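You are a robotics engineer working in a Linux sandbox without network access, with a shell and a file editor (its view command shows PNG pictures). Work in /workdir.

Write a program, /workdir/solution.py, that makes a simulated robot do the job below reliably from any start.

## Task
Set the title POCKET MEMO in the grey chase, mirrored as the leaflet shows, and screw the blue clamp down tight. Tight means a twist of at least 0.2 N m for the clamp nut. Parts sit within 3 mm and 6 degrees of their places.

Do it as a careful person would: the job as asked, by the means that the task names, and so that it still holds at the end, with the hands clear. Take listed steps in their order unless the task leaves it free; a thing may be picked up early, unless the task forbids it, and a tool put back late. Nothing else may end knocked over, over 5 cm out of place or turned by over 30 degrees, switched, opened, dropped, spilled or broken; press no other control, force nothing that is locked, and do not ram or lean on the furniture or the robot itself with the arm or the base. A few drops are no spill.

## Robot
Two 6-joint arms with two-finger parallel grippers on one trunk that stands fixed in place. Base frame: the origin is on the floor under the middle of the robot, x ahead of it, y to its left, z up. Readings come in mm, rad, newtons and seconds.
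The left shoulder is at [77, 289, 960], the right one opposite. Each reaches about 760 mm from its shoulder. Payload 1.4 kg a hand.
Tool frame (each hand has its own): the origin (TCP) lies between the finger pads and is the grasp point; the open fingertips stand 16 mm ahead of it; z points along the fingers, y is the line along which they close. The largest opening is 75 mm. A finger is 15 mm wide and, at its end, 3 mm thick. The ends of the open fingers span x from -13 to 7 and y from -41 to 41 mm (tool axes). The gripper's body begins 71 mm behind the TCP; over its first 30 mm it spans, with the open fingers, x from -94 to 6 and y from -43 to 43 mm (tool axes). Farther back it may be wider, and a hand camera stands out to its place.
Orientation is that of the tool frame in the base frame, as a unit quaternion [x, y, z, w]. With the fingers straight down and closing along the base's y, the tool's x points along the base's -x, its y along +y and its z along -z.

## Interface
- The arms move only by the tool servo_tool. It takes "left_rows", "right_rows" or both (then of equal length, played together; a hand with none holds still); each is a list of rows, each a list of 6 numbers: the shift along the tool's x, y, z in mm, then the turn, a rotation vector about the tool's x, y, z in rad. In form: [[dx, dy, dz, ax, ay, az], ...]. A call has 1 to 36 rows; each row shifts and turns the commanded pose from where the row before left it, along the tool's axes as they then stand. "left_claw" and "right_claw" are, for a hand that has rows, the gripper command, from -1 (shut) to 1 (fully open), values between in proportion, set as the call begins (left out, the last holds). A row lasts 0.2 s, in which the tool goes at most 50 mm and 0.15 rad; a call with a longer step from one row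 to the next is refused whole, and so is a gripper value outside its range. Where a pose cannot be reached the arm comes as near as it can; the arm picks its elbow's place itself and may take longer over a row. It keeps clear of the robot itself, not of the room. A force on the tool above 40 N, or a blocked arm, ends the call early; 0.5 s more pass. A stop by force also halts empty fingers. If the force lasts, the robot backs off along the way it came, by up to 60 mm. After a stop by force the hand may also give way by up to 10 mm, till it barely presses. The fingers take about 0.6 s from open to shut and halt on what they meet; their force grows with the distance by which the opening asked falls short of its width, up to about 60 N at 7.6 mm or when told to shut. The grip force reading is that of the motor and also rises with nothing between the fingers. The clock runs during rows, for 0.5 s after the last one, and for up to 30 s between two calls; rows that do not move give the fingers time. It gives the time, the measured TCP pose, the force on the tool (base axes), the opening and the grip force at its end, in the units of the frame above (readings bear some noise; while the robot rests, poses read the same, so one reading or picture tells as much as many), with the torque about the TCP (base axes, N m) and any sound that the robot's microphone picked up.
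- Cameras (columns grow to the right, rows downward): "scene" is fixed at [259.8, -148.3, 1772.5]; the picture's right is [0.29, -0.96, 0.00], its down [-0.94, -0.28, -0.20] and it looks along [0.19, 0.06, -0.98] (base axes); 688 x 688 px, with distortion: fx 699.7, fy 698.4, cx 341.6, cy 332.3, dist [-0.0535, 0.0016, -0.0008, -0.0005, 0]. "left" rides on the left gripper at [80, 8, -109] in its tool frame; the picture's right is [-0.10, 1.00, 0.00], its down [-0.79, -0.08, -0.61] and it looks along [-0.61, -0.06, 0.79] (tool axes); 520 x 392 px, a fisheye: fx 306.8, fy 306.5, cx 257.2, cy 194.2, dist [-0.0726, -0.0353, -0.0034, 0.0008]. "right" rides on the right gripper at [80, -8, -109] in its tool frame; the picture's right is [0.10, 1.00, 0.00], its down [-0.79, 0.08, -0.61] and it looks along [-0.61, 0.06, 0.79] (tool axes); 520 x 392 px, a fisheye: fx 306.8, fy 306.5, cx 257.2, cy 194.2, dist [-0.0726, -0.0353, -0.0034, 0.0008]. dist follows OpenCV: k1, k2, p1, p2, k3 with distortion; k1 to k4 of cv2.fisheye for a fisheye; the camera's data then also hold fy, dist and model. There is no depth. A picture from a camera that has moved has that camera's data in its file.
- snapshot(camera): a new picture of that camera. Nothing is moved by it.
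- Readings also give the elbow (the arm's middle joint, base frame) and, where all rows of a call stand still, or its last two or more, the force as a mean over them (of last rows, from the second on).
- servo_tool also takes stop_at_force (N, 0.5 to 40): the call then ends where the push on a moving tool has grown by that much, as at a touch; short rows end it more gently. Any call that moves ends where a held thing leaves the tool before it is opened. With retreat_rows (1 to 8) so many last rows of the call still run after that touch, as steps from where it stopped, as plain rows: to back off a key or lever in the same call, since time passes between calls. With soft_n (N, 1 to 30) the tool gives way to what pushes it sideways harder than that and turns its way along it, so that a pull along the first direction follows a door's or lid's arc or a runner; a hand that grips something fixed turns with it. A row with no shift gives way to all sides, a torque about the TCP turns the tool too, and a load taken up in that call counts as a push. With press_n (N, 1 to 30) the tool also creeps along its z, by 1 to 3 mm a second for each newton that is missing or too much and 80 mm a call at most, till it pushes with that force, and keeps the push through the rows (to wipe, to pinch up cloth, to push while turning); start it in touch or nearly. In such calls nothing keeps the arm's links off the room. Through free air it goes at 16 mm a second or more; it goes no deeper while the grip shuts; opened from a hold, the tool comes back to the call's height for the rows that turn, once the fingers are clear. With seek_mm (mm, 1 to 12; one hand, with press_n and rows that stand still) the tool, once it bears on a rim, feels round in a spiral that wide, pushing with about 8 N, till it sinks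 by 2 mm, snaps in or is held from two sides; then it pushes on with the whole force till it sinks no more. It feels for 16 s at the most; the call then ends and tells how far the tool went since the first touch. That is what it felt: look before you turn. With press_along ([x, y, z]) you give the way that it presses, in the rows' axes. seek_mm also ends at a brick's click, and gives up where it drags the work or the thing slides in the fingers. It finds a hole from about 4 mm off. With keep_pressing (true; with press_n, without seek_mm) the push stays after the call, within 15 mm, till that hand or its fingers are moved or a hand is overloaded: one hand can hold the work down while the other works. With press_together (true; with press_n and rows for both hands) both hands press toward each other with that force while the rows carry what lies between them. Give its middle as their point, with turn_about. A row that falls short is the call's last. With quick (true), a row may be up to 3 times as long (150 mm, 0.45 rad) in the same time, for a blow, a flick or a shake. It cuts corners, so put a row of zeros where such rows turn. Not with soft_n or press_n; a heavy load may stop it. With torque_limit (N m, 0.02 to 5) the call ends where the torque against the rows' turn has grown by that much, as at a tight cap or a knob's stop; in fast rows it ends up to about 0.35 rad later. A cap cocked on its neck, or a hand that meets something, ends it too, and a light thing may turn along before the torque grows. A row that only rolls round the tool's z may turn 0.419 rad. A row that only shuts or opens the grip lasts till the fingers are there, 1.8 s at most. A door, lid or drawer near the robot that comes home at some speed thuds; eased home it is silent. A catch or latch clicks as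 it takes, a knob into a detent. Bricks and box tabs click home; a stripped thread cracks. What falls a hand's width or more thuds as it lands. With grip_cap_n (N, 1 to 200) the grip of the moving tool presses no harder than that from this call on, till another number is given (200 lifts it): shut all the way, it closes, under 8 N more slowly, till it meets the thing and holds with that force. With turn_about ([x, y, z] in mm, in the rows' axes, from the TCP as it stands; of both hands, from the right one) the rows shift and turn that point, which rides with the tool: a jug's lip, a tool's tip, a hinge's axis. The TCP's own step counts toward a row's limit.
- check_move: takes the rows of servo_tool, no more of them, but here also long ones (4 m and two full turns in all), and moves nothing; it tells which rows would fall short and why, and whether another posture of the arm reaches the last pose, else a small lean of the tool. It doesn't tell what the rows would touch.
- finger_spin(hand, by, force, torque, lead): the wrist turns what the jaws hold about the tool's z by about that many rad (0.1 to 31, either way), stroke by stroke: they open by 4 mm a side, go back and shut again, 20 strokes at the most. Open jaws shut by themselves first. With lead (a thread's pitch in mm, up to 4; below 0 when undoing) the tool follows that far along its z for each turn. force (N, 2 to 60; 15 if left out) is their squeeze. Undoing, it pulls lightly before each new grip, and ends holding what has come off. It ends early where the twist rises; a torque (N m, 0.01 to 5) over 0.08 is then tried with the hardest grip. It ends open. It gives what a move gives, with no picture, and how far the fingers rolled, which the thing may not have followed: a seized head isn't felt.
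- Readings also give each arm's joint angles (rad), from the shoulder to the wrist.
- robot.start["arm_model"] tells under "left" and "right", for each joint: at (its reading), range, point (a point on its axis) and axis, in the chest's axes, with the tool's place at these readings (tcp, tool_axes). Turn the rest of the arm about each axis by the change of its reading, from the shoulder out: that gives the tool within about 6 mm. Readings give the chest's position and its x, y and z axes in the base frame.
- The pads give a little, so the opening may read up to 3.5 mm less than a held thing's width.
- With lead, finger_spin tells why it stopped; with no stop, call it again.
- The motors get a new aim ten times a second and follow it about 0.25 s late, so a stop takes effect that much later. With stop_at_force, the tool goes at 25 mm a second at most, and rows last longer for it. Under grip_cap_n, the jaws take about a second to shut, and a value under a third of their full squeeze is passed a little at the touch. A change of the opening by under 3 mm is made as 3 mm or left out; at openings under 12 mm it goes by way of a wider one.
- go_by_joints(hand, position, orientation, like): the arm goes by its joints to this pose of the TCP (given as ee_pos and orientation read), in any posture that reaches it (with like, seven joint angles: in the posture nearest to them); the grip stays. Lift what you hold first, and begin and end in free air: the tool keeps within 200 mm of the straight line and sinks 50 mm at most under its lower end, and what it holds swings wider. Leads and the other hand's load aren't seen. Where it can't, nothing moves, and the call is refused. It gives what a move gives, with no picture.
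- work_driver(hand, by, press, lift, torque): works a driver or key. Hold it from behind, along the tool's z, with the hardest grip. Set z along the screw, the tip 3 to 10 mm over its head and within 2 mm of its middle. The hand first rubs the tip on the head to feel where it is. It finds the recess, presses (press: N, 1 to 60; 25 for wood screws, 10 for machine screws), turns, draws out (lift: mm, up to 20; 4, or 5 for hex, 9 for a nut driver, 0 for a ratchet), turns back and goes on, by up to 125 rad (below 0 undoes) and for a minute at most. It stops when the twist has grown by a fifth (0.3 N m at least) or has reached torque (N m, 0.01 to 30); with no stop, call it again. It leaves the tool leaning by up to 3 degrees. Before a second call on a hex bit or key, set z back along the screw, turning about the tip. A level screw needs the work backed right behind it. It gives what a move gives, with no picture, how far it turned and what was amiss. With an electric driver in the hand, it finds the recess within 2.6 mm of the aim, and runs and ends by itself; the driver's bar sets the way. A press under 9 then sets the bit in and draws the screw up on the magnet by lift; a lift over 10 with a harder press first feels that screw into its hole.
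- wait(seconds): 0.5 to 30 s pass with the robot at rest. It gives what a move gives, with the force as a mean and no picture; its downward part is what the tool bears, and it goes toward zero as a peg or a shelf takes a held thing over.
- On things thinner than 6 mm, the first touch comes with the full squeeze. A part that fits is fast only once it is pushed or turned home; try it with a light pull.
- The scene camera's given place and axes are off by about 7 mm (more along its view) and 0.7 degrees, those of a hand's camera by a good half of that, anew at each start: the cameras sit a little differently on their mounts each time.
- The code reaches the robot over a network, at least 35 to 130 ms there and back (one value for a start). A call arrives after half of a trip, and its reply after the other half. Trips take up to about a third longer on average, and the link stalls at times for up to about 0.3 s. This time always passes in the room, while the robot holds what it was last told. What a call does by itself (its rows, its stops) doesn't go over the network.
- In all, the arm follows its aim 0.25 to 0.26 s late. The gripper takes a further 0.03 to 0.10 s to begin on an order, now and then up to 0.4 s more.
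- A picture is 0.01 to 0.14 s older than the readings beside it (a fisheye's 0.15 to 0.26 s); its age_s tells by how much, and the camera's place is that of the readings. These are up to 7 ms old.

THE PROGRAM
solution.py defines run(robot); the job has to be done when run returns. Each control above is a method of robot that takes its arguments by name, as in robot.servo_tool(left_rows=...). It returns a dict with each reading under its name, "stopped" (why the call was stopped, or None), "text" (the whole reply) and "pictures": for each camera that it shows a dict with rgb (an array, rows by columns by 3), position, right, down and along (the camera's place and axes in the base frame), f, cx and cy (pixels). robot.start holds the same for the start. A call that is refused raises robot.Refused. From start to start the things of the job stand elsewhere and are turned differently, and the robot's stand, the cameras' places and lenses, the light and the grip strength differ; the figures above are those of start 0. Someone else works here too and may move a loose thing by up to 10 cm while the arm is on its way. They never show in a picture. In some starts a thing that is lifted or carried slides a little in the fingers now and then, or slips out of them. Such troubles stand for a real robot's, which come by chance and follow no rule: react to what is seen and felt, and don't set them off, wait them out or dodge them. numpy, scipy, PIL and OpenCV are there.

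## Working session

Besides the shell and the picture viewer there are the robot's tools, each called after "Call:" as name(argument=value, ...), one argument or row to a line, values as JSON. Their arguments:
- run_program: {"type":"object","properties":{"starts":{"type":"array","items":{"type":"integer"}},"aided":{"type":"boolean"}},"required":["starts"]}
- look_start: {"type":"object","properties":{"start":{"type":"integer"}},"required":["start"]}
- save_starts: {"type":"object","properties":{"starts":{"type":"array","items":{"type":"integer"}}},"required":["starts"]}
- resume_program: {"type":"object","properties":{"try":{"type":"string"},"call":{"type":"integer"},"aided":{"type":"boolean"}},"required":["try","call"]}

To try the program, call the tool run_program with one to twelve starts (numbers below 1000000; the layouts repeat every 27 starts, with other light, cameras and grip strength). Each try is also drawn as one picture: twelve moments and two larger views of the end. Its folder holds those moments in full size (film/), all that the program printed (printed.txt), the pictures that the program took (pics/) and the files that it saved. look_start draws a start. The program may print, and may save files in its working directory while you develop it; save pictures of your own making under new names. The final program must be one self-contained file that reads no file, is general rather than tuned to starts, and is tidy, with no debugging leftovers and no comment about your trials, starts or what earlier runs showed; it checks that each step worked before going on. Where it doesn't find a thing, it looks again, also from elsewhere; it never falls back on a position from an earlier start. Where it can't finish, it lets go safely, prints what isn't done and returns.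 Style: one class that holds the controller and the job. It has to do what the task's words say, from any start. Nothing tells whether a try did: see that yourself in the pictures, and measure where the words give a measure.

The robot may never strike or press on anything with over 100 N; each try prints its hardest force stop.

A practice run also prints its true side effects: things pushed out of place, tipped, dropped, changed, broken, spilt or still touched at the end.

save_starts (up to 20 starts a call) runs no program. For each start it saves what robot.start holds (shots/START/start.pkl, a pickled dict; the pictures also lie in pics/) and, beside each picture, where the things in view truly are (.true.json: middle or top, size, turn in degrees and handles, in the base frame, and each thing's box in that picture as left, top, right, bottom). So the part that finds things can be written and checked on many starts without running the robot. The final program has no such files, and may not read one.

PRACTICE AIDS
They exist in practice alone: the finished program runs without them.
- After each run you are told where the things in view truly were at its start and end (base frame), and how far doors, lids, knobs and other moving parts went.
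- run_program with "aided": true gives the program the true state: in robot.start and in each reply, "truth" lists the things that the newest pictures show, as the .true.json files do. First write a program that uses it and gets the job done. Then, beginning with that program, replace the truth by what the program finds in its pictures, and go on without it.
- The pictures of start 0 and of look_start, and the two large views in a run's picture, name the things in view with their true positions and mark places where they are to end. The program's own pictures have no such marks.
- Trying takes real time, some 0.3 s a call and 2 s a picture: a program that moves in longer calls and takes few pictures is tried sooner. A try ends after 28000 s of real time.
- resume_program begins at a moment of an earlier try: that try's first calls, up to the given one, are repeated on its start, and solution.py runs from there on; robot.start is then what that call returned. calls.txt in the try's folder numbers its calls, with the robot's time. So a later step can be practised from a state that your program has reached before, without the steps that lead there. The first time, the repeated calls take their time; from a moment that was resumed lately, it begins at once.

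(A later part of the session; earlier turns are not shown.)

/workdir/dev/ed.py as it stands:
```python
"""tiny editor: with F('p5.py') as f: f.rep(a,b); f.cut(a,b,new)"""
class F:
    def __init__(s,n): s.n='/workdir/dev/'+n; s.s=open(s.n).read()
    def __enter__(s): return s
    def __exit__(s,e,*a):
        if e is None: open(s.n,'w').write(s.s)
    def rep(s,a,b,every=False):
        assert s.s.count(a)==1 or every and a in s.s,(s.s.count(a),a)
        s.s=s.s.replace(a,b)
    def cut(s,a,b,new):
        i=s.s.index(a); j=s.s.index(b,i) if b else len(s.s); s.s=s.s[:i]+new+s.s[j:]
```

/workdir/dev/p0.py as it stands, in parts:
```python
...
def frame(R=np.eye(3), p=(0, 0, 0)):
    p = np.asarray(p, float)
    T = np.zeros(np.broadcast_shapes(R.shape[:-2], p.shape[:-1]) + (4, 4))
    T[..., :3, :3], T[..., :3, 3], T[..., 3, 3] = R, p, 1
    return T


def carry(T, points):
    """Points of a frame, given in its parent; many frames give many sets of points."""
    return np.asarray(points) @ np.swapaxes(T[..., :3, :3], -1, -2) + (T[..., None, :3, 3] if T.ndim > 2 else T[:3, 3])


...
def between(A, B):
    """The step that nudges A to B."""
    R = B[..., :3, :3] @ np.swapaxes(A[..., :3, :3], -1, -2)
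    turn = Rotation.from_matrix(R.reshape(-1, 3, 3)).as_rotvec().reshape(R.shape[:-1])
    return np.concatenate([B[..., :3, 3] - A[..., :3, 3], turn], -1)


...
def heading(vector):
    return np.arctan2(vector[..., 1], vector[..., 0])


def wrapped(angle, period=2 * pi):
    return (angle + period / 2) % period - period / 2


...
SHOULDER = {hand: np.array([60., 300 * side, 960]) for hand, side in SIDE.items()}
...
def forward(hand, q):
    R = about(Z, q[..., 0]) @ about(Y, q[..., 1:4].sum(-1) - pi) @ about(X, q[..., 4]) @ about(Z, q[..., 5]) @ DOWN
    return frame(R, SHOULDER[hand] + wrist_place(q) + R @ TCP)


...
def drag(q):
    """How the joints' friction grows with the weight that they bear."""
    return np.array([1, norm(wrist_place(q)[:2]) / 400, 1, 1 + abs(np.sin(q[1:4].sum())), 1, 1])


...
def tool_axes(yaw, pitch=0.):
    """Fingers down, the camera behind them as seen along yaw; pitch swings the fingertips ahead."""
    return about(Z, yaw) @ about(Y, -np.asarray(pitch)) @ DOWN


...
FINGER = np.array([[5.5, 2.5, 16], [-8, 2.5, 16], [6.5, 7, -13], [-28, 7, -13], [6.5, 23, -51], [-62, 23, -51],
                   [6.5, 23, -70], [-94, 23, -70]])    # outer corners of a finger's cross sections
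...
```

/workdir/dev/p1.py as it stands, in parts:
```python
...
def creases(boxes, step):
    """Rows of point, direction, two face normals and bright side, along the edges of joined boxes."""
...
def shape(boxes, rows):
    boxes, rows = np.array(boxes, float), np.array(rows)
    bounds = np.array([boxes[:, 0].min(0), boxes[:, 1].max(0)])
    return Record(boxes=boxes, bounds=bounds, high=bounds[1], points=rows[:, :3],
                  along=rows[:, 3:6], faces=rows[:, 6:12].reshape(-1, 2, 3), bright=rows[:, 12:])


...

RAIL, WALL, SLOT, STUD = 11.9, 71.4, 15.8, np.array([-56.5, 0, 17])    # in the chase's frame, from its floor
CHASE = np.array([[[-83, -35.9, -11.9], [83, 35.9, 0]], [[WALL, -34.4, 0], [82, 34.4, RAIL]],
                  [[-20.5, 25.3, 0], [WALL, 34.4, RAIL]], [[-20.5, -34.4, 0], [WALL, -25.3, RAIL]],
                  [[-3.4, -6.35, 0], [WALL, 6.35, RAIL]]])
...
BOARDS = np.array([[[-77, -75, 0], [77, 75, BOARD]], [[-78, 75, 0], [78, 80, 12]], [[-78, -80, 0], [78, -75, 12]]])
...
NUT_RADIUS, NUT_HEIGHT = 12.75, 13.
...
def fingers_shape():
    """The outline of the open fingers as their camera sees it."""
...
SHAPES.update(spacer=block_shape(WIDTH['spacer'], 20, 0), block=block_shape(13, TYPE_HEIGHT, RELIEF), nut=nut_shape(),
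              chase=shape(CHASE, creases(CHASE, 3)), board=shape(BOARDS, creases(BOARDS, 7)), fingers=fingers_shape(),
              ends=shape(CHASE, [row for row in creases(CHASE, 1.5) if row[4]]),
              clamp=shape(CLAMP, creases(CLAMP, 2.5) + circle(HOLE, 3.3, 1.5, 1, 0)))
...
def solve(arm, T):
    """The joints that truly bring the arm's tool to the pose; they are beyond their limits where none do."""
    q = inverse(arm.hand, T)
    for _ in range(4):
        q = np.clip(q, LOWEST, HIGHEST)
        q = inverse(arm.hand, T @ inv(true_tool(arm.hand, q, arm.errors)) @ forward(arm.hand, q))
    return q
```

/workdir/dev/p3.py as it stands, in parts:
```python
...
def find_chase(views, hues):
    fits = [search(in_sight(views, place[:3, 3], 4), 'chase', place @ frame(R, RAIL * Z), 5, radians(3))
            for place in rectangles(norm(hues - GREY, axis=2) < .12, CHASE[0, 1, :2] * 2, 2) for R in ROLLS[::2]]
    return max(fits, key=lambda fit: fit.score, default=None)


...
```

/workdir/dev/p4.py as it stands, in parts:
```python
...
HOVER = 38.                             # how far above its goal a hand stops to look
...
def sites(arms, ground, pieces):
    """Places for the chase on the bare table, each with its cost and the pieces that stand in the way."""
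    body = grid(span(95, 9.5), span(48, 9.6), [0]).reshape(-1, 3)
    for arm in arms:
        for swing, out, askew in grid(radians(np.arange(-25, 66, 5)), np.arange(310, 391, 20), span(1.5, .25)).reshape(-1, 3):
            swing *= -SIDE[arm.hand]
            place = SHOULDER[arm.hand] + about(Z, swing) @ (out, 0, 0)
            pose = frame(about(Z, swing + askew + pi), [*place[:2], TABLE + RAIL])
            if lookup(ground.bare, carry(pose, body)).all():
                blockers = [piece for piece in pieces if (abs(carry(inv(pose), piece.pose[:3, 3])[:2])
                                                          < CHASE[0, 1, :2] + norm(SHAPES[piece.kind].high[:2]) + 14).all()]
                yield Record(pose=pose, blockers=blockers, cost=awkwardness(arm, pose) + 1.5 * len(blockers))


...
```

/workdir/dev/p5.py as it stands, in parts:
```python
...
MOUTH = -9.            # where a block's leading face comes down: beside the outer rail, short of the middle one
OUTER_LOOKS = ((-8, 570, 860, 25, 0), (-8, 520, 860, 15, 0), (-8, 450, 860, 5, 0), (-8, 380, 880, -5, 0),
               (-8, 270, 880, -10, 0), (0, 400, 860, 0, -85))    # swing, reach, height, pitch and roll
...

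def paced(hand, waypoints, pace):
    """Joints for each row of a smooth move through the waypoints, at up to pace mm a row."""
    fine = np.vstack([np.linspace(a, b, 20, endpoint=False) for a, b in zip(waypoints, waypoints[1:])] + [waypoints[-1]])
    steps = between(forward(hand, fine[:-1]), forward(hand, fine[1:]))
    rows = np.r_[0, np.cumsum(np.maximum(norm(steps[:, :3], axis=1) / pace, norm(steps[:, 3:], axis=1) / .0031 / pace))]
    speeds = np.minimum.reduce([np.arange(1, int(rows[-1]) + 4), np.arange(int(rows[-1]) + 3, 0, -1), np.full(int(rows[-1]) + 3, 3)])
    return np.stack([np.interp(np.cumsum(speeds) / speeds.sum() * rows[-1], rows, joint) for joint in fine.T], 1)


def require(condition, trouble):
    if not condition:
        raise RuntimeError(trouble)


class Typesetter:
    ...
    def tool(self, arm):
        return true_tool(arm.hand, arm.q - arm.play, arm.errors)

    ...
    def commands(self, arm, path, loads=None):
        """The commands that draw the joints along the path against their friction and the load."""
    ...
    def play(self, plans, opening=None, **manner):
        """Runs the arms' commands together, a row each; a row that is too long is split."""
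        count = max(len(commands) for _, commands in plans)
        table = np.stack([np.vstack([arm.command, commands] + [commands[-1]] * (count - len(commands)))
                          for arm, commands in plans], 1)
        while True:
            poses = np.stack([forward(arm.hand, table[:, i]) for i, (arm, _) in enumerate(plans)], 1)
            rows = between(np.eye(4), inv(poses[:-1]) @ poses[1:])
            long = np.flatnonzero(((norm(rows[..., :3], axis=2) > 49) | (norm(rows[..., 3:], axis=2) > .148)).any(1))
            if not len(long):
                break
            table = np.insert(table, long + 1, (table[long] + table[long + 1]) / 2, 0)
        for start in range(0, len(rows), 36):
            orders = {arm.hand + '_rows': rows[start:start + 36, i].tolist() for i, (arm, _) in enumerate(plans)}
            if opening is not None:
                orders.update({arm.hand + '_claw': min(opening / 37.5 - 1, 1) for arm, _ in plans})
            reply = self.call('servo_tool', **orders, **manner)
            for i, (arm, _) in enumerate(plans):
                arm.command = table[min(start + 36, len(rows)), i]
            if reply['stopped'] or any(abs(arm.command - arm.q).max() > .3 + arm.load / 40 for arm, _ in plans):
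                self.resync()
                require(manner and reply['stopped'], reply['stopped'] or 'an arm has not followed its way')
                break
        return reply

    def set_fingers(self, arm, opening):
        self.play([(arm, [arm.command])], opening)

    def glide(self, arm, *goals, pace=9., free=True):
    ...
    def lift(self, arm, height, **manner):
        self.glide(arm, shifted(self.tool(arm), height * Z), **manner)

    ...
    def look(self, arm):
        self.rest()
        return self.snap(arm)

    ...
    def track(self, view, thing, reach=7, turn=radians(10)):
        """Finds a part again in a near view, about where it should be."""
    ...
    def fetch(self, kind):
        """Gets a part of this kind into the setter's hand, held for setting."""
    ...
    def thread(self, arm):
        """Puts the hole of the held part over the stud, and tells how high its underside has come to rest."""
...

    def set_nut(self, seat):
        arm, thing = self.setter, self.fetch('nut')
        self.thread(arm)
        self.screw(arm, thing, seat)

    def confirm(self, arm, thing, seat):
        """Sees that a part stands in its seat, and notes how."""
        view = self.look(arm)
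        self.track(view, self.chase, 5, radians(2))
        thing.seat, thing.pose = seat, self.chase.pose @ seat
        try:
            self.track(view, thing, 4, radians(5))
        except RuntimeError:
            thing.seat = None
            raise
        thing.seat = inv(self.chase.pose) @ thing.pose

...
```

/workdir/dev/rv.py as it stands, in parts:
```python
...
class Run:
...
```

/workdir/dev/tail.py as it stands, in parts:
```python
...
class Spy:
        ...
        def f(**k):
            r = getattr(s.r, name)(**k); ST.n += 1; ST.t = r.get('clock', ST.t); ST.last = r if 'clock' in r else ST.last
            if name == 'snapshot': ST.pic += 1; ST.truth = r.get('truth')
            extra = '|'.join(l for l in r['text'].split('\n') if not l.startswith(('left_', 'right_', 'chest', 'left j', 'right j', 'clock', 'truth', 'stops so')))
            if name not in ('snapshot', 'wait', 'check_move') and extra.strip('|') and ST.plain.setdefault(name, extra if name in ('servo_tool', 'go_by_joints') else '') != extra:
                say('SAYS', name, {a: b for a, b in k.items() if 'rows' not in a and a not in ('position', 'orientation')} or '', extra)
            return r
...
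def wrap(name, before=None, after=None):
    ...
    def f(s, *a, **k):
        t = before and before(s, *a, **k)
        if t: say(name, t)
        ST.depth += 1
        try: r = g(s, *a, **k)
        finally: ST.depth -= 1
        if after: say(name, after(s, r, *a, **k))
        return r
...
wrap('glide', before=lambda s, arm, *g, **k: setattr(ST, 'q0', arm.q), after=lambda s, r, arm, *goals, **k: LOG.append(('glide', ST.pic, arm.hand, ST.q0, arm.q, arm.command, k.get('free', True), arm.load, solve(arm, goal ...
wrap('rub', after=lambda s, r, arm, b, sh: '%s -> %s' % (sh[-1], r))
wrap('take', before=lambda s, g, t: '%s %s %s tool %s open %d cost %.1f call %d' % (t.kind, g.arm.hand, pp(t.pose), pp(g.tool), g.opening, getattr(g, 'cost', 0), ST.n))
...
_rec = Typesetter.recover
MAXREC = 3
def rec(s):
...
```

```bash
cd /workdir/dev; cat > a.py <<'E'
from ed import F
with F('p1.py') as f:
    f.rep("RAIL, WALL, SLOT, STUD = 11.9, 71.4, 15.8, np.array([-56.5, 0, 17])    # in the chase's frame, from its floor\nCHASE = np.array([[[-83, -35.9, -11.9], [83, 35.9, 0]]",
          "FLOOR = 14.    # the chase's frame lies on its floor, this high above the table, with x toward the end wall\nRAIL, WALL, SLOT, STUD = 12., 71.4, 15.8, np.array([-56.5, 0, 16])\nCHASE = np.array([[[-83, -35.9, -12], [83, 35.9, 0]]")
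    f.rep("chase=shape(CHASE, creases(CHASE, 3)), board=shape(BOARDS, creases(BOARDS, 7)), fingers=fingers_shape(),\n",
          "chase=shape([*CHASE, [[-78, -31, -FLOOR], [78, 31, -12]]], creases(CHASE, 3)),\n              board=shape(BOARDS, creases(BOARDS, 7)), fingers=fingers_shape(),\n")
with F('p3.py') as f: f.rep("frame(R, RAIL * Z)","frame(R, FLOOR * Z)")
with F('p4.py') as f: f.rep("TABLE + RAIL]","TABLE + FLOOR]")
with F('p5.py') as f:
    f.rep("require(manner and reply['stopped'], reply","require('torque_limit' in manner and reply['stopped'], reply")
    f.rep("""    def set_fingers(self, arm, opening):
        self.play([(arm, [arm.command])], opening)
""","""    def set_fingers(self, arm, opening, force=200):
        self.play([(arm, [arm.command] * (1 if force == 200 else 4))], opening, grip_cap_n=force)
""")
    f.cut("    def set_nut(","    def confirm(",'''    def twist(self, arm, roll, tips, pace):
        """Rolls the hand about the stud, its fingertips going to this height in the chase; returns the torque."""
        stud, now = carry(self.chase.pose, STUD * (1, 1, 0)), self.tool(arm)
        out = heading(stud - SHOULDER[arm.hand])
        start = np.array([wrapped(heading(-now[:3, 0]) - out), now[2, 3] - stud[2] - FINGER[0, 2]])
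        rolls, heights = (start + np.outer(np.r_[ramped(abs(roll - start[0]) / pace), 1], (roll, tips) - start)).T
        R = tool_axes(out + rolls)
        path = solve(arm, frame(R, stud + 1.5 * R[..., 0] + np.outer(heights + FINGER[0, 2], Z)))
        return self.play([(arm, self.commands(arm, path))], torque_limit=.6)[arm.hand + '_torque'][2]

    def set_nut(self, seat):
        """Runs the nut down in strokes, with a grip so light that it slips at the end, then tightens it."""
        arm, nut = self.setter, self.fetch('nut')
        self.thread(arm)
        self.set_fingers(arm, 0, LIGHT_GRIP)
        arm.load, arm.held, nut.seat = 0, None, seat
        tips = (inv(self.chase.pose) @ self.tool(arm))[2, 3] - FINGER[0, 2] - 3
        for stroke in range(24):
            self.twist(arm, -STROKE_END + .5 * (stroke > 7), tips, .11)
            if stroke > 7 and self.tighten(arm):
                break
            self.set_fingers(arm, 40)
            self.twist(arm, STROKE_END, KNURL, .13)
            self.track(self.look(arm), self.chase, 4, radians(3))
            self.set_fingers(arm, 0, LIGHT_GRIP)
            require(abs(arm.opening - 2 * NUT_RADIUS) < 3, 'the fingers have missed the nut')
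            tips = KNURL - 1.5
        else:
            require(False, "the nut doesn't get tight")
        self.set_fingers(arm, 40)
        self.lift(arm, HOVER)
        self.confirm(arm, nut, seat)

    def tighten(self, arm):
        """Turns the nut a little farther with the full grip, and tells whether it has got tight."""
        self.set_fingers(arm, 0)
        torques = []
        for roll in np.linspace(.42, 0, 7) - STROKE_END:
            torques.append(self.twist(arm, roll, KNURL - 1.5, .04))
            if min(torques[-2:]) > TIGHT and len(torques) > 1:
                return True
        return False

''')
    f.rep("OUTER_LOOKS =","""KNURL = 10.            # the fingertips' height in the chase when they turn the nut, clear of the clamp's tongue
STROKE_END, LIGHT_GRIP, TIGHT = 1.7, 10, .36    # rad, N, N m; the torque allows for the friction that is read with it
OUTER_LOOKS =""")
    f.cut("def paced(","def require(",'''def ramped(rows):
    """Shares of a way that takes so many rows at full speed, with a start and an end at less."""
    count = int(rows) + 3
    speeds = np.minimum(np.minimum(np.arange(1, count + 1), np.arange(count, 0, -1)), 3)
    return np.cumsum(speeds) / speeds.sum()


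def paced(hand, waypoints, pace):
    """Joints for each row of a smooth move through the waypoints, at up to pace mm a row."""
    fine = np.vstack([np.linspace(a, b, 20, endpoint=False) for a, b in zip(waypoints, waypoints[1:])] + [waypoints[-1]])
    steps = between(forward(hand, fine[:-1]), forward(hand, fine[1:]))
    rows = np.r_[0, np.cumsum(np.maximum(norm(steps[:, :3], axis=1) / pace, norm(steps[:, 3:], axis=1) / .0031 / pace))]
    return np.stack([np.interp(ramped(rows[-1]) * rows[-1], rows, joint) for joint in fine.T], 1)


''')
with F('tail.py') as f:
    f.rep("wrap('rub', after=lambda s, r, arm, b, sh: '%s -> %s' % (sh[-1], r))","wrap('twist', after=lambda s, r, arm, roll, tips, pace: '%.2f tq %.2f trail %.0f w %.1f' % (roll, r, (arm.command - arm.q)[5] * 1e3, arm.opening))")
    f.rep("MAXREC = 3","MAXREC = 5")
E
python3 a.py; ./build.sh
```

```text
1845 ../solution.py
```

Call:
run_program(
  starts=[16,19,1,11],
  aided=true,
)

```text
start 16: the program ran to its end; ended at 492 s after 364 calls; force stops 0; side effects: none; picture: runs/024_start16/film.png
truly, at the start (base frame, mm): type chase middle [423.0, -14.0, 755.0], turned -7.0 degrees; letter p block middle [455.0, -360.0, 760.0], turned -122.0 degrees; letter o block middle [573.0, -240.0, 752.0], turned -113.0 degrees; letter c block middle [576.0, -323.0, 752.0], turned 38.0 degrees; letter k block middle [592.0, -42.0, 752.0], turned -178.0 degrees; letter e block middle [620.0, 83.0, 752.0], turned 76.0 degrees; letter t block middle [429.0, 196.0, 760.0], turned 99.0 degrees; type spacer middle [406.0, -233.0, 758.0], turned -53.0 degrees; letter m block middle [388.0, -96.0, 752.0], turned -51.0 degrees; letter e block middle [667.0, -207.0, 752.0], turned 19.0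 degrees; letter m block middle [335.0, -157.0, 752.0], turned 105.0 degrees; letter o block middle [646.0, -1.0, 752.0], turned 153.0 degrees; type spacer middle [538.0, -14.0, 750.0], turned -169.0 degrees; line clamp middle [452.0, -133.0, 750.0], turned -63.0 degrees; clamp nut middle [524.0, -172.0, 746.0], turned 59.0 degrees; letter f block middle [402.0, -349.0, 760.0], turned -98.0 degrees
truly, at the end (base frame, mm): type chase middle [306.0, 49.0, 755.0], turned 135.0 degrees; letter p block middle [249.0, 84.0, 766.0], turned 135.0 degrees; letter o block middle [573.0, -240.0, 752.0], turned -113.0 degrees; letter c block middle [576.0, -323.0, 752.0], turned 38.0 degrees; letter k block middle [592.0, -42.0, 752.0], turned -178.0 degrees; letter e block middle [620.0, 83.0, 752.0], turned 76.0 degrees; letter t block middle [429.0, 196.0, 760.0], turned 99.0 degrees; type spacer middle [406.0, -233.0, 758.0], turned -53.0 degrees; letter m block middle [388.0, -96.0, 752.0], turned -51.0 degrees; letter e block middle [667.0, -207.0, 752.0], turned 19.0 degrees; letter m block middle [335.0, -157.0, 752.0], turned 105.0 degrees; letter o block middle [646.0, -1.0, 752.0], turned 153.0 degrees; type spacer middle [538.0, -14.0, 750.0], turned -169.0 degrees; line clamp middle [452.0, -133.0, 750.0], turned -63.0 degrees; clamp nut middle [524.0, -172.0, 746.0], turned 59.0 degrees; letter r block middle [471.0, 135.0, 760.0], turned -86.0 degrees
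Trying again: a place is out of sight
Trying again: a place is out of sight
Trying again: a place is out of sight
Trying again: a place is out of sight
Trying again: a place is out of sight

start 19: the program ran to its end; ended at 999 s after 736 calls; force stops 0; side effects: none; picture: runs/024_start19/film.png
truly, at the start (base frame, mm): type chase middle [378.0, 57.0, 755.0], turned 138.0 degrees; letter p block middle [476.0, -63.0, 752.0], turned -131.0 degrees; letter o block middle [518.0, -220.0, 760.0], turned -112.0 degrees; letter c block middle [508.0, -22.0, 752.0], turned 62.0 degrees; letter k block middle [529.0, 238.0, 760.0], turned 87.0 degrees; letter e block middle [487.0, 126.0, 752.0], turned -175.0 degrees; letter t block middle [642.0, -22.0, 752.0], turned -26.0 degrees; type spacer middle [361.0, 224.0, 750.0], turned 8.0 degrees; letter m block middle [634.0, 162.0, 752.0], turned -8.0 degrees; letter e block middle [326.0, -71.0, 752.0], turned 118.0 degrees; letter m block middle [348.0, -163.0, 752.0], turned 55.0 degrees; letter o block middle [489.0, 34.0, 752.0], turned -74.0 degrees; type spacer middle [502.0, 78.0, 750.0], turned -76.0 degrees; line clamp middle [580.0, 63.0, 750.0], turned -53.0 degrees; clamp nut middle [594.0, -30.0, 746.0], turned 106.0 degrees; letter r block middle [495.0, 230.0, 760.0], turned -90.0 degrees
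truly, at the end (base frame, mm): type chase middle [378.0, 57.0, 755.0], turned 138.0 degrees; letter p block middle [319.0, 89.0, 766.0], turned 138.0 degrees; letter o block middle [329.0, 80.0, 766.0], turned 138.0 degrees; letter c block middle [339.0, 71.0, 766.0], turned 138.0 degrees; letter k block middle [349.0, 62.0, 766.0], turned 138.0 degrees; letter e block middle [358.0, 54.0, 766.0], turned 138.0 degrees; letter t block middle [368.0, 45.0, 766.0], turned 139.0 degrees; type spacer middle [340.0, 113.0, 764.0], turned -43.0 degrees; letter m block middle [349.0, 104.0, 766.0], turned 137.0 degrees; letter e block middle [359.0, 94.0, 766.0], turned 137.0 degrees; letter m block middle [349.0, -160.0, 752.0], turned 55.0 degrees; letter o block middle [489.0, 34.0, 752.0], turned -74.0 degrees; type spacer middle [502.0, 78.0, 750.0], turned -76.0 degrees; line clamp middle [580.0, 63.0, 750.0], turned -53.0 degrees; clamp nut middle [594.0, -30.0, 746.0], turned 106.0 degrees; letter r block middle [494.0, 230.0, 760.0], turned -91.0 degrees
Trying again: the T is not where it was
Trying again: stopped in row 8 (left hand): the held thing left the tool; the commanded pose is now the measured one
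Trying again: the fingers stand on something at the E
Trying again: stopped in row 7 (left hand): the held thing left the tool; the commanded pose is now the measured one
Trying again: the chase is not in sight

start 1: the program ran to its end; ended at 838 s after 595 calls; force stops 0; side effects: none; picture: runs/024_start1/film.png
truly, at the start (base frame, mm): type chase middle [465.0, 76.0, 755.0], turned -90.0 degrees; letter p block middle [365.0, -81.0, 752.0], turned 108.0 degrees; letter o block middle [288.0, 88.0, 752.0], turned 180.0 degrees; letter c block middle [486.0, -64.0, 760.0], turned -114.0 degrees; letter k block middle [511.0, 292.0, 760.0], turned -151.0 degrees; letter e block middle [564.0, -9.0, 752.0], turned -169.0 degrees; letter t block middle [411.0, 243.0, 760.0], turned 125.0 degrees; type spacer middle [590.0, 78.0, 750.0], turned -55.0 degrees; letter m block middle [584.0, 236.0, 752.0], turned 164.0 degrees; letter e block middle [441.0, -243.0, 752.0], turned -67.0 degrees; letter m block middle [647.0, 106.0, 752.0], turned 87.0 degrees; letter o block middle [584.0, 147.0, 752.0], turned 65.0 degrees; type spacer middle [603.0, 114.0, 750.0], turned -67.0 degrees; line clamp middle [381.0, 28.0, 750.0], turned -175.0 degrees; clamp nut middle [638.0, -53.0, 746.0], turned 10.0 degrees; letter f block middle [447.0, -168.0, 760.0], turned -90.0 degrees
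truly, at the end (base frame, mm): type chase middle [262.0, -68.0, 755.0], turned -132.0 degrees; letter p block middle [231.0, -127.0, 766.0], turned -132.0 degrees; letter o block middle [239.0, -117.0, 766.0], turned -132.0 degrees; letter c block middle [258.0, -96.0, 766.0], turned -132.0 degrees; letter k block middle [268.0, -85.0, 766.0], turned -132.0 degrees; letter e block middle [564.0, -9.0, 752.0], turned -169.0 degrees; letter t block middle [411.0, 243.0, 760.0], turned 125.0 degrees; letter e block middle [441.0, -243.0, 752.0], turned -67.0 degrees; letter o block middle [249.0, -106.0, 766.0], turned -132.0 degrees; line clamp middle [379.0, 27.0, 750.0], turned -178.0 degrees; clamp nut middle [638.0, -53.0, 746.0], turned 10.0 degrees; paste cloth middle [450.0, 503.0, 760.0], its own corners [[384.0, 524.0, 745.0], [372.0, 409.0, 745.0], [479.0, 419.0, 746.0], [527.0, 539.0, 747.0]], 40% lying open; letter f block middle [447.0, -168.0, 760.0], turned -90.0 degrees; drip tray middle [445.0, 501.0, 749.0], turned -90.0 degrees; type board middle [495.0, -120.0, 746.0], turned -90.0 degrees; type board middle [460.0, 283.0, 746.0], turned -90.0 degrees
Trying again: stopped in row 10 (right hand): the arm was blocked; the commanded pose is now the measured one
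Trying again: stopped in row 5 (right hand): the arm was blocked; the commanded pose is now the measured one
Trying again: the chase is not where it was
Trying again: the O is not where it was
Trying again: the K is not where it was

start 11: the program ran to its end; ended at 1055 s after 784 calls; force stops 0; side effects: none; picture: runs/024_start11/film.png
truly, at the start (base frame, mm): type chase middle [457.0, -21.0, 755.0], turned -96.0 degrees; letter p block middle [602.0, -148.0, 752.0], turned 110.0 degrees; letter o block middle [340.0, -211.0, 752.0], turned 52.0 degrees; letter c block middle [504.0, -158.0, 760.0], turned -113.0 degrees; letter k block middle [540.0, 44.0, 752.0], turned -46.0 degrees; letter e block middle [376.0, 164.0, 752.0], turned -38.0 degrees; letter t block middle [579.0, -79.0, 752.0], turned -128.0 degrees; type spacer middle [560.0, -11.0, 750.0], turned 55.0 degrees; letter m block middle [441.0, 150.0, 760.0], turned -16.0 degrees; letter e block middle [488.0, 114.0, 760.0], turned -96.0 degrees; letter m block middle [526.0, -53.0, 752.0], turned 0.0 degrees; letter o block middle [601.0, -4.0, 752.0], turned -57.0 degrees; type spacer middle [425.0, 108.0, 758.0], turned 74.0 degrees; line clamp middle [334.0, -49.0, 750.0], turned -97.0 degrees; clamp nut middle [379.0, -126.0, 746.0], turned 21.0 degrees; letter f block middle [447.0, -268.0, 760.0], turned -90.0 degrees
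truly, at the end (base frame, mm): type chase middle [243.0, 15.0, 755.0], turned -120.0 degrees; letter o block middle [340.0, -211.0, 752.0], turned 52.0 degrees; letter k block middle [244.0, -15.0, 766.0], turned -121.0 degrees; letter e block middle [376.0, 164.0, 752.0], turned -38.0 degrees; letter t block middle [257.0, 7.0, 766.0], turned -121.0 degrees; type spacer middle [226.0, 17.0, 759.0], turned -65.0 degrees; letter m block middle [441.0, 150.0, 760.0], turned -16.0 degrees; letter e block middle [250.0, -4.0, 766.0], turned -121.0 degrees; letter m block middle [526.0, -53.0, 752.0], turned 0.0 degrees; type spacer middle [237.0, 33.0, 764.0], turned 59.0 degrees; line clamp middle [334.0, -49.0, 750.0], turned -97.0 degrees; clamp nut middle [379.0, -126.0, 746.0], turned 21.0 degrees; letter f block middle [447.0, -268.0, 760.0], turned -90.0 degrees; letter r block middle [484.0, 185.0, 760.0], turned -91.0 degrees; type board middle [484.0, 185.0, 746.0], turned -91.0 degrees; type board middle [495.0, -220.0, 746.0], turned -90.0 degrees
Trying again: the K is not where it was
Trying again: the hand doesn't get to the spacer
Trying again: the spacer doesn't go into its slot
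Trying again: the spacer stands on something
Trying again: no hand gets at the spacer
```

```bash
cd /workdir/dev; ./d 024 16 24 60 | grep -v "glide" | head -40; echo; ./d 024 19 | grep "OFF\|TROUBLE\|SAYS\|===="
```

```text
54 p024 find_all call 58
54 p024 carry_chase lift 32 to (303.8 56.2 772.2 y-45.0 t15.0)
54 p024 take chase right (423.2 -14.8 752.5 y-7.0 t0.3) tool (428.3 -15.4 772.2 y173.0 t15.0) open 25 cost 3.0 call 58
87 p025 track chase 0.47/314 (424.1 -13.8 752.6 y-7.2 t0.2) T:cha [-1.1 -0.2 2.4] y-7 t0
90 p026 track chase 0.39/269 (422.8 -14.5 753.1 y-6.9 t0.4) T:cha [0.2 0.5 1.9] y-7 t0
93 p027 track chase 0.38/269 (423.5 -14.7 754.3 y-6.8 t0.4) T:cha [-0.5 0.7 0.7] y-7 t0
120 p028 track chase 0.43/320 (305.3 50.1 754.2 y135.1 t0.4) T:cha [ 0.7 -1.1 0.8] y135 t0
120 p028 set_block P ======== call 80
120 p028 take P right (455.1 -361.1 759.6 y-120.2 t0.5) tool (453.7 -363.6 775.6 y59.8 t15.0) open 38 cost 1.6 call 80
130 p029 track P 0.67/121 (456.0 -362.4 759.3 y-121.6 t0.1) T:p [-1. 2.4 0.7] y-122 t0
134 p030 track P 0.61/121 (455.7 -362.7 758.7 y-121.8 t0.1) T:p [-0.7 2.7 1.3] y-122 t0
136 p031 track P 0.68/111 (456.2 -362.9 759.4 y-122.2 t0.1) T:p [-1.2 2.9 0.6] y-122 t0
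141 p032 check_grip 0.72/61 w15.8 at [-1.6 0. 16.8] pitch 14.7 T:p [-0.6 3.2 -0.3] y-122 t0
141 p032 put (349.3 168.1 768.1 y-1.6 t14.5)
153 p033 check_grip 0.71/61 w15.8 at [-1.8 0.1 17.2] pitch 14.6 T:p [ 0.6 0.2 -0.8] y179 t1
161 p034 track P 0.68/110 (350.5 167.4 751.7 y178.7 t0.2) T:p [ 0.5 -0.4 0.3] y178 t0
161 p034 take P left (350.5 167.4 751.7 y178.7 t0.0) tool (353.5 167.4 768.9 y178.7 t0.0) open 32 cost 0.0 call 105
173 p035 track P 0.73/122 (351.3 166.4 751.2 y177.7 t0.1) T:p [-0.3 0.6 0.8] y178 t0
176 p036 track P 0.68/121 (351.5 165.8 751.2 y177.9 t0.2) T:p [-0.5 1.2 0.8] y178 t0
179 p037 track P 0.71/121 (351.9 166.1 751.3 y177.4 t0.2) T:p [-0.9 0.9 0.7] y178 t0
184 p038 check_grip 0.75/73 w15.6 at [ 3.7 -0.1 15.9] pitch -0.3 T:p [-0.7 1.3 -0.5] y178 t0
188 p039 check_grip 0.74/73 w15.6 at [ 3.6 -0.1 16.1] pitch -0.4 T:p [0.5 0.8 0.2] y135 t1
188 p039 track chase 0.50/264 (305.8 48.2 753.3 y135.1 t0.3) T:cha [0.2 0.8 1.7] y135 t0
188 p039 sight [-12.6 9.9 47.6|-0.0 0.1 0.1]
190 p039 steer to [-15. 11.8 15.5] lack [-2. 0.5 2.1]
193 p039 steer to [-2. 19.3 15.5] lack [0.2 2.3 2.7]
197 p039 steer to [73.4 15.8 10.5] lack [ 8.8 -0.4 -2.1]
203 p040 track chase 0.49/387 (305.9 47.5 753.6 y134.9 t0.1) T:cha [0.1 1.5 1.4] y135 t0
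203 p040 track P 0.48/100 (250.2 82.8 765.0 y134.5 t0.0) T:p [-1.2 1.2 1. ] y135 t0
203 p040 confirm P OFF [-1.1 -1.2 -0.0|0.0 -0.1 -0.3]
203 p040 set_block O ======== call 132
211 p041 track O 0.66/126 (573.1 -241.9 751.2 y66.3 t0.3) T:o [-0.1 1.9 0.8] y-113 t0
211 p041 nick side 1 depth 0.108 detail 1.48
211 p041 TROUBLE a place is out of sight lastfit 0.66/126

57 p024 set_block P ======== call 58
153 p039 confirm P OFF [-1.1 -1.3 0.3|0.1 -0.3 0.3]
153 p039 set_block O ======== call 116
249 p054 confirm O OFF [-1.4 -0.0 0.7|-0.5 -0.4 6.2]
249 p054 set_block C ======== call 178
331 p068 confirm C OFF [-1.5 0.2 -0.0|-0.2 -0.4 -1.8]
331 p068 set_block K ======== call 235
366 p075 confirm K OFF [-3.1 -1.1 0.2|-0.4 -0.3 -0.4]
366 p075 set_block E ======== call 262
402 p082 confirm E OFF [-2.5 0.3 -0.1|-0.2 -0.2 -0.9]
402 p082 set_block T ======== call 290
419 p087 TROUBLE the T is not where it was lastfit 0.36/113
480 p111 set_block T ======== call 362
550 p120 SAYS servo_tool stopped in row 8 (left hand): the held thing left the tool; the commanded pose is now the measured one
551 p120 TROUBLE stopped in row 8 (left hand): the held thing left the tool; the commanded pose is now the measured one lastfit 0.75/113
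615 p144 set_block T ======== call 460
677 p151 confirm T OFF [-2.5 0.6 0.1|-0.3 -0.0 0.7]
677 p151 set_block spacer ======== call 490
711 p156 confirm spacer OFF [-1.5 0.1 0.3|-0.0 -0.3 0.7]
711 p156 set_block M ======== call 513
778 p166 confirm M OFF [-1.9 0.3 0.6|0.0 -0.3 -1.6]
778 p166 set_block E ======== call 555
794 p171 TROUBLE the fingers stand on something at the E lastfit 0.67/133
857 p195 set_block E ======== call 629
914 p203 confirm E OFF [-1.8 0.6 0.2|-0.1 -0.3 -0.3]
914 p203 set_block M ======== call 660
932 p207 SAYS servo_tool stopped in row 7 (left hand): the held thing left the tool; the commanded pose is now the measured one
934 p207 TROUBLE stopped in row 7 (left hand): the held thing left the tool; the commanded pose is now the measured one lastfit 0.39/133
998 p231 TROUBLE the chase is not in sight lastfit 0.27/1424
```

```bash
cd /workdir/dev; ./d 024 19 82 87; ./d 024 19 166 171;  ./d 024 19 203 208; python3 rv.py 024_start19 85 86 87 168 169 170 171 206 -s 150 -k 3
```

```text
402 p082 track chase 0.50/354 (379.0 54.7 754.8 y138.1 t0.3) T:cha [-1. 2.3 0.2] y138 t0
402 p082 track E 0.56/98 (360.1 50.1 766.2 y137.2 t0.0) T:e [-1.1 2.9 -0.2] y136 t0
402 p082 confirm E OFF [-2.5 0.3 -0.1|-0.2 -0.2 -0.9]
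402 p082 set_block T ======== call 290
402 p082 take T left (642.7 -22.6 751.3 y-26.0 t0.3) tool (635.7 -19.2 765.0 y154.0 t45.0) open 38 cost 2.8 call 290
408 p083 track T 0.66/113 (640.2 -20.5 751.4 y-26.2 t0.0) T:t [ 1.8 -1.5 0.6] y-26 t0
410 p083 glide miss [2.7 -1.4 7.2|-0.2 -0.7 -0.2]
411 p084 track T 0.51/109 (638.8 -21.9 751.1 y-26.7 t0.1) T:t [ 3.2 -0.1 0.9] y-26 t0
413 p084 glide miss [-0.5 -0.0 -3.6|0.4 0.2 -0.2]
414 p085 track T 0.37/113 (639.9 -22.4 751.6 y-27.0 t0.0) T:t [2.1 0.4 0.4] y-26 t0
415 p085 glide miss [3.3 -1.4 6.7|-0.1 -0.6 0.1]
416 p086 track T 0.53/111 (638.5 -21.7 751.2 y-26.7 t0.2) T:t [ 3.5 -0.3 0.8] y-26 t0
418 p086 glide miss [-1.0 1.2 -6.2|0.5 0.3 0.3]
419 p087 TROUBLE the T is not where it was lastfit 0.36/113
422 p087 glide miss [1.3 -0.4 1.5|0.0 -0.1 -0.1]
778 p166 track chase 0.48/320 (378.8 54.8 754.3 y138.1 t0.5) T:cha [-0.8 2.2 0.7] y138 t0
778 p166 track M 0.52/122 (350.0 101.5 766.0 y136.5 t0.2) T:m [-1. 2.5 0. ] y137 t0
778 p166 confirm M OFF [-1.9 0.3 0.6|0.0 -0.3 -1.6]
778 p166 set_block E ======== call 555
778 p166 take E left (325.2 -73.1 751.5 y119.7 t0.0) tool (326.7 -75.7 768.7 y119.7 t0.0) open 32 cost 0.0 call 555
782 p167 track E 0.67/121 (326.1 -74.8 751.7 y118.7 t0.1) T:e [-0.1 3.8 0.3] y118 t0
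784 p167 glide miss [1.5 -1.4 5.7|-0.5 -0.2 -0.1]
785 p168 track E 0.73/134 (325.7 -74.4 751.8 y119.1 t0.2) T:e [0.3 3.4 0.2] y118 t0
787 p168 glide miss [0.5 -1.1 3.1|-0.4 -0.1 0.2]
788 p169 track E 0.67/134 (326.7 -75.5 751.9 y119.1 t0.2) T:e [-0.7 4.5 0.1] y118 t0
790 p169 glide miss [1.0 -1.2 4.0|-0.4 -0.1 0.1]
791 p170 track E 0.64/134 (326.4 -75.0 752.0 y118.9 t0.3) T:e [-0.4 4. -0. ] y118 t0
793 p170 glide miss [-2.9 3.6 -8.0|0.9 0.8 -0.1]
794 p171 track E 0.67/133 (327.1 -76.2 752.1 y118.6 t0.4) T:e [-1.1 5.2 -0.1] y118 t0
794 p171 TROUBLE the fingers stand on something at the E lastfit 0.67/133
797 p171 glide miss [-2.2 2.0 -4.1|0.7 0.5 0.2]
914 p203 track chase 0.47/327 (378.7 54.9 754.5 y138.1 t0.3) T:cha [-0.7 2.1 0.5] y138 t0
914 p203 track E 0.65/99 (360.1 92.0 766.0 y137.8 t0.1) T:e [-1.1 2. 0. ] y137 t0
914 p203 confirm E OFF [-1.8 0.6 0.2|-0.1 -0.3 -0.3]
914 p203 set_block M ======== call 660
914 p203 take M left (347.1 -164.9 751.6 y55.9 t0.3) tool (342.9 -162.1 766.9 y145.9 t27.0) open 38 cost 1.8 call 660
920 p204 track M 0.52/149 (349.7 -166.3 752.0 y56.6 t0.2) T:m [-1.7 3.3 -0. ] y55 t0
922 p204 glide miss [2.4 -2.2 8.3|-0.7 -0.3 0.2]
923 p205 track M 0.51/149 (349.7 -165.3 752.0 y56.3 t0.3) T:m [-1.7 2.3 0. ] y55 t0
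925 p205 glide miss [1.4 -1.5 4.2|-0.5 -0.3 -0.2]
926 p206 track M 0.51/149 (350.8 -165.7 752.5 y56.6 t0.4) T:m [-2.8 2.7 -0.5] y55 t0
928 p206 glide miss [-0.6 3.0 -1.5|0.3 0.2 0.2]
929 p207 track M 0.39/133 (354.0 -168.2 752.6 y54.0 t0.2) T:m [-6. 5.2 -0.6] y55 t0
932 p207 SAYS servo_tool stopped in row 7 (left hand): the held thing left the tool; the commanded pose is now the measured one
934 p207 TROUBLE stopped in row 7 (left hand): the held thing left the tool; the commanded pose is now the measured one lastfit 0.39/133
938 p207 glide miss [0.8 -0.3 -1.1|0.2 0.1 0.0]
```

View /workdir/v/r.png

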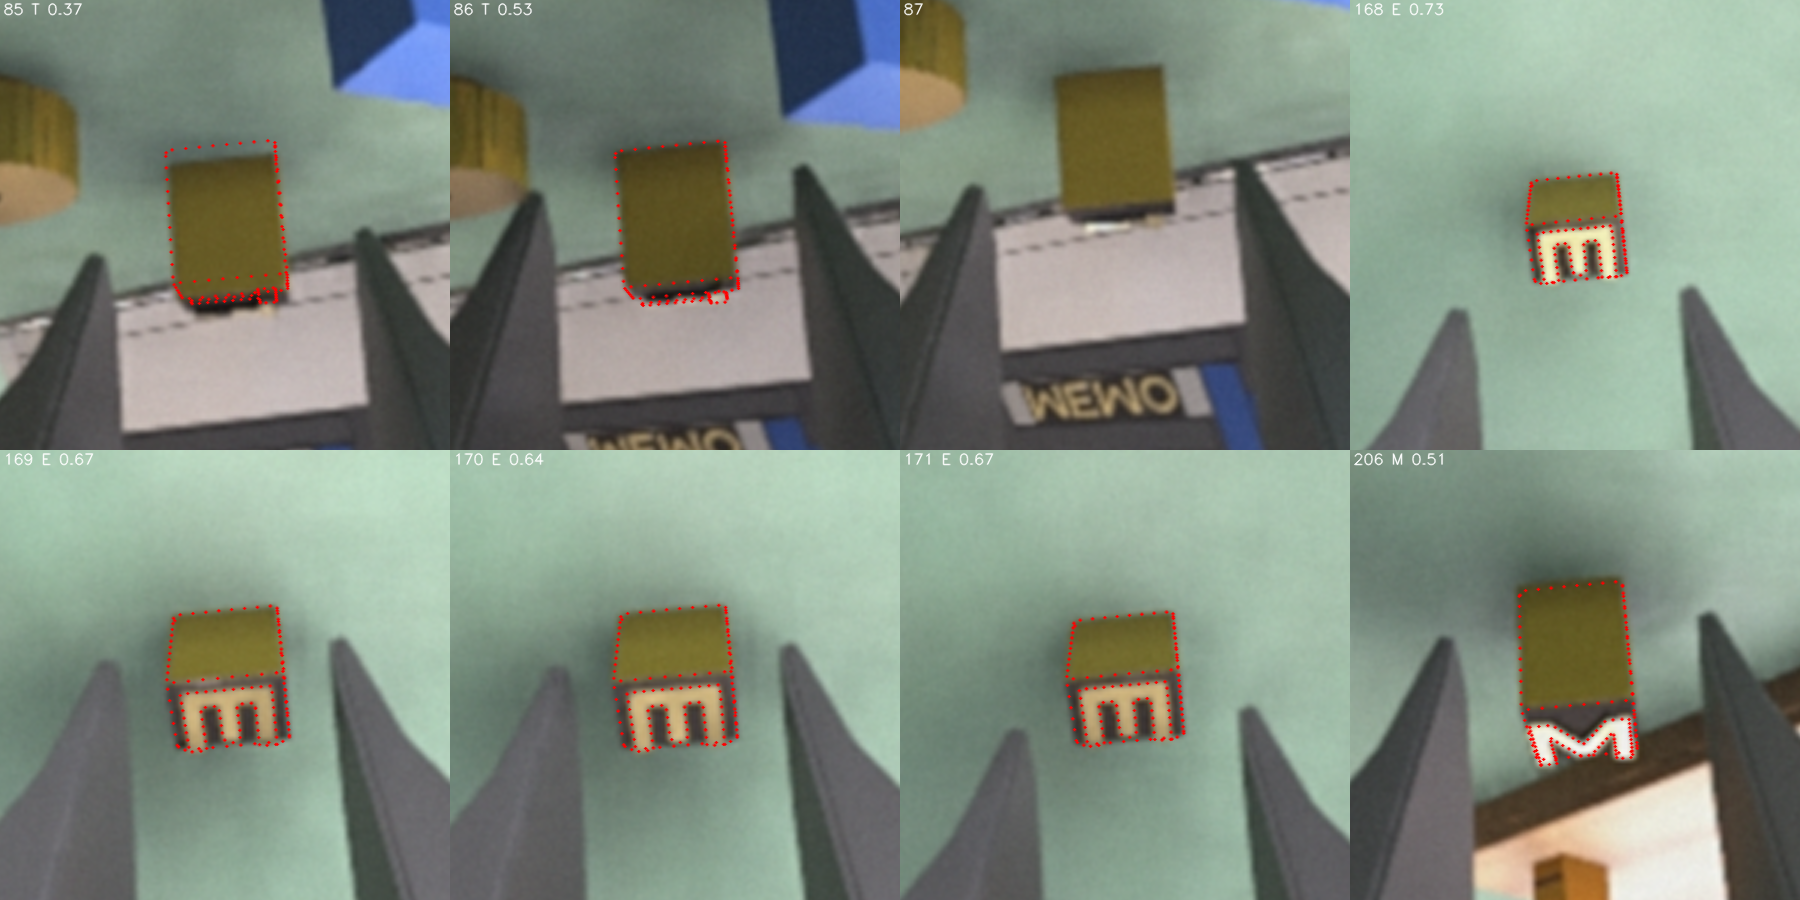

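```bash
cd /workdir/dev; for s in 16 19 1 11; do tail -3 ../runs/024_start$s/dev.txt | tr -d '\n' | cut -c1-330; echo; done; cat > a.py <<'E'
from rv import *
R=Run('024_start19')
np.set_printoptions(precision=0,suppress=True,linewidth=200)
for l in R.log:
    if l[0]=='glide' and l[2]=='left' and (82<=l[1]<=87 or 166<=l[1]<=171 or 203<=l[1]<=206 or 68<=l[1]<=72) and l[6]:
        _,pic,hand,q0,q,c,free,load,g=l
        print(pic,'want',(g-q0)*1e3,'over',(q-g)*1e3,'trail',(c-q)*1e3,'drag',(drag(q)*10).round(),load)
E
python3 a.py
```

```text
  492 p137 END real 483 s cpu 103 calls 364 [array([[ -8., -22., -14., -10., -10., -12.],       [  8.,  22.,  14.,  10.,  10.,  13.]]), array([[ -8., -23., -20.,  -9., -10., -13.],       [  8.,  21.,  14.,  12.,  10.,  13.]])]

  998 p231 END real 891 s cpu 100 calls 736 [array([[ -8., -25., -23.,  -4., -10., -13.],       [  8.,  25.,   3.,  10.,  10.,  13.]]), array([[ -8., -22., -20., -10., -10., -13.],       [  8.,  22.,  13.,  10.,  10.,  13.]])]

  838 p192 END real 774 s cpu 131 calls 595 [array([[ -8., -24., -16.,  -8., -10., -13.],       [  8.,  19.,  13.,  11.,  10.,  13.]]), array([[ -8., -21., -17.,  -7., -10., -13.],       [  8.,  23.,   6.,   7.,  10.,  13.]])]

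 1054 p242 END real 966 s cpu 115 calls 784 [array([[ -8., -27., -14.,  -8., -12., -15.],       [  8.,  21.,  13.,  11.,  10.,  13.]]), array([[ -8., -29.,  -6., -10., -10., -13.],       [  8.,  26.,   6.,   2.,  13.,  20.]])]

69 want [ -10.   48.   49. -108.    1.   12.] over [ -1.  -2.  18. -18.  -1.   4.] trail [-7. 34. -7.  8. 11.  9.] drag [10. 12. 10. 10. 10. 10.] 0.0
70 want [ -1.   3. -21.  20.   1. -15.] over [-0.  6. 14. -9. -1. -5.] trail [ -8.  27. -29.  14.  10.  -7.] drag [10. 12. 10. 10. 10. 10.] 0.0
71 want [  1.  -5. -16.  10.   1.  18.] over [-0. -3. 10. -4. -1.  2.] trail [ -8. -27. -25.  10.  11.  10.] drag [10. 12. 10. 10. 10. 10.] 0.0
72 want [  2. -55. -56. 111.  -0.  -3.] over [-1. -3.  7. -5.  2.  2.] trail [ -7. -29. -24.  11.  10.   8.] drag [10. 12. 10. 10. 10. 10.] 0.4
83 want [  -5.   34.   63. -121.   -1.   -7.] over [-2.  8.  7. -2.  2.  3.] trail [ -6.  32.  -1.  -7.   7. -16.] drag [10. 14. 10. 17. 10. 10.] 0.0
84 want [ 1. -9. -4.  4. -9. -8.] over [ 0. -9.  7. -3. -3.  1.] trail [ -8. -25. -25.  14.  -7. -14.] drag [10. 14. 10. 18. 10. 10.] 0.0
85 want [  1.  15. -20.  10.  -1.  -5.] over [ -2.   1.  20. -11.  -5.  -2.] trail [ -6.  36. -38.  22.  -5. -11.] drag [10. 14. 10. 17. 10. 10.] 0.0
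86 want [ 0. -9. -2.  3. 11.  6.] over [  0. -11.   2.   0.  -7.   2.] trail [ -8. -23. -20.  11.  16.  11.] drag [10. 14. 10. 18. 10. 10.] 0.0
87 want [  2. -62. -32.  94.  -2.  -3.] over [-1. -5. 15. -8.  2.  5.] trail [ -7. -30. -32.  19.   8.   8.] drag [10. 14. 10. 18. 10. 10.] 0.0
167 want [ 11.  11. -45.  28.  -1. -23.] over [  0.   6.  13. -10.   1.   1.] trail [  8.  28. -31.  17. -11. -14.] drag [10. 13. 10. 10. 10. 10.] 0.0
168 want [  -1.   35.   59. -105.   -0.    6.] over [-0.  6.  2. -2.  1.  0.] trail [  8.  28.   2.  -3. -11.  13.] drag [10. 13. 10. 10. 10. 10.] 0.0
169 want [  1.   1. -18.  10.  -1.   0.] over [ 0.  6.  6. -5.  1.  3.] trail [  8.  27. -23.  12. -11.  10.] drag [10. 13. 10. 10. 10. 10.] 0.0
170 want [-1. -9. -0.  3. -1. -8.] over [  3. -14.  -9.   2.   1.  -2.] trail [  6. -22.  -9.   5. -11. -11.] drag [10. 13. 10. 11. 10. 10.] 0.0
171 want [ -0. -39. -77. 116.  -0.   1.] over [ 3. -7. -6. -2. -2. -7.] trail [  4. -29. -12.   9.  -8.  -6.] drag [10. 13. 10. 11. 10. 10.] 0.0
204 want [  9.   5. -42.  19.   3.   8.] over [-0. 10. 12. -9.  2.  1.] trail [  8.  24. -29.  20.   8.  12.] drag [10. 13. 10. 15. 10. 10.] 0.0
205 want [  -1.   42.   49. -107.   -2.   -7.] over [-1.  9. -3.  6.  2.  2.] trail [ 10.  25.   6. -10. -11. -14.] drag [10. 13. 10. 15. 10. 10.] 0.0
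206 want [ 2. -7. -5.  0. -0.  1.] over [  0.   4. -13.   2.  -1.  -5.] trail [  8. -39.  -7.  -8.  -9.  -8.] drag [10. 13. 10. 15. 10. 10.] 0.0
```

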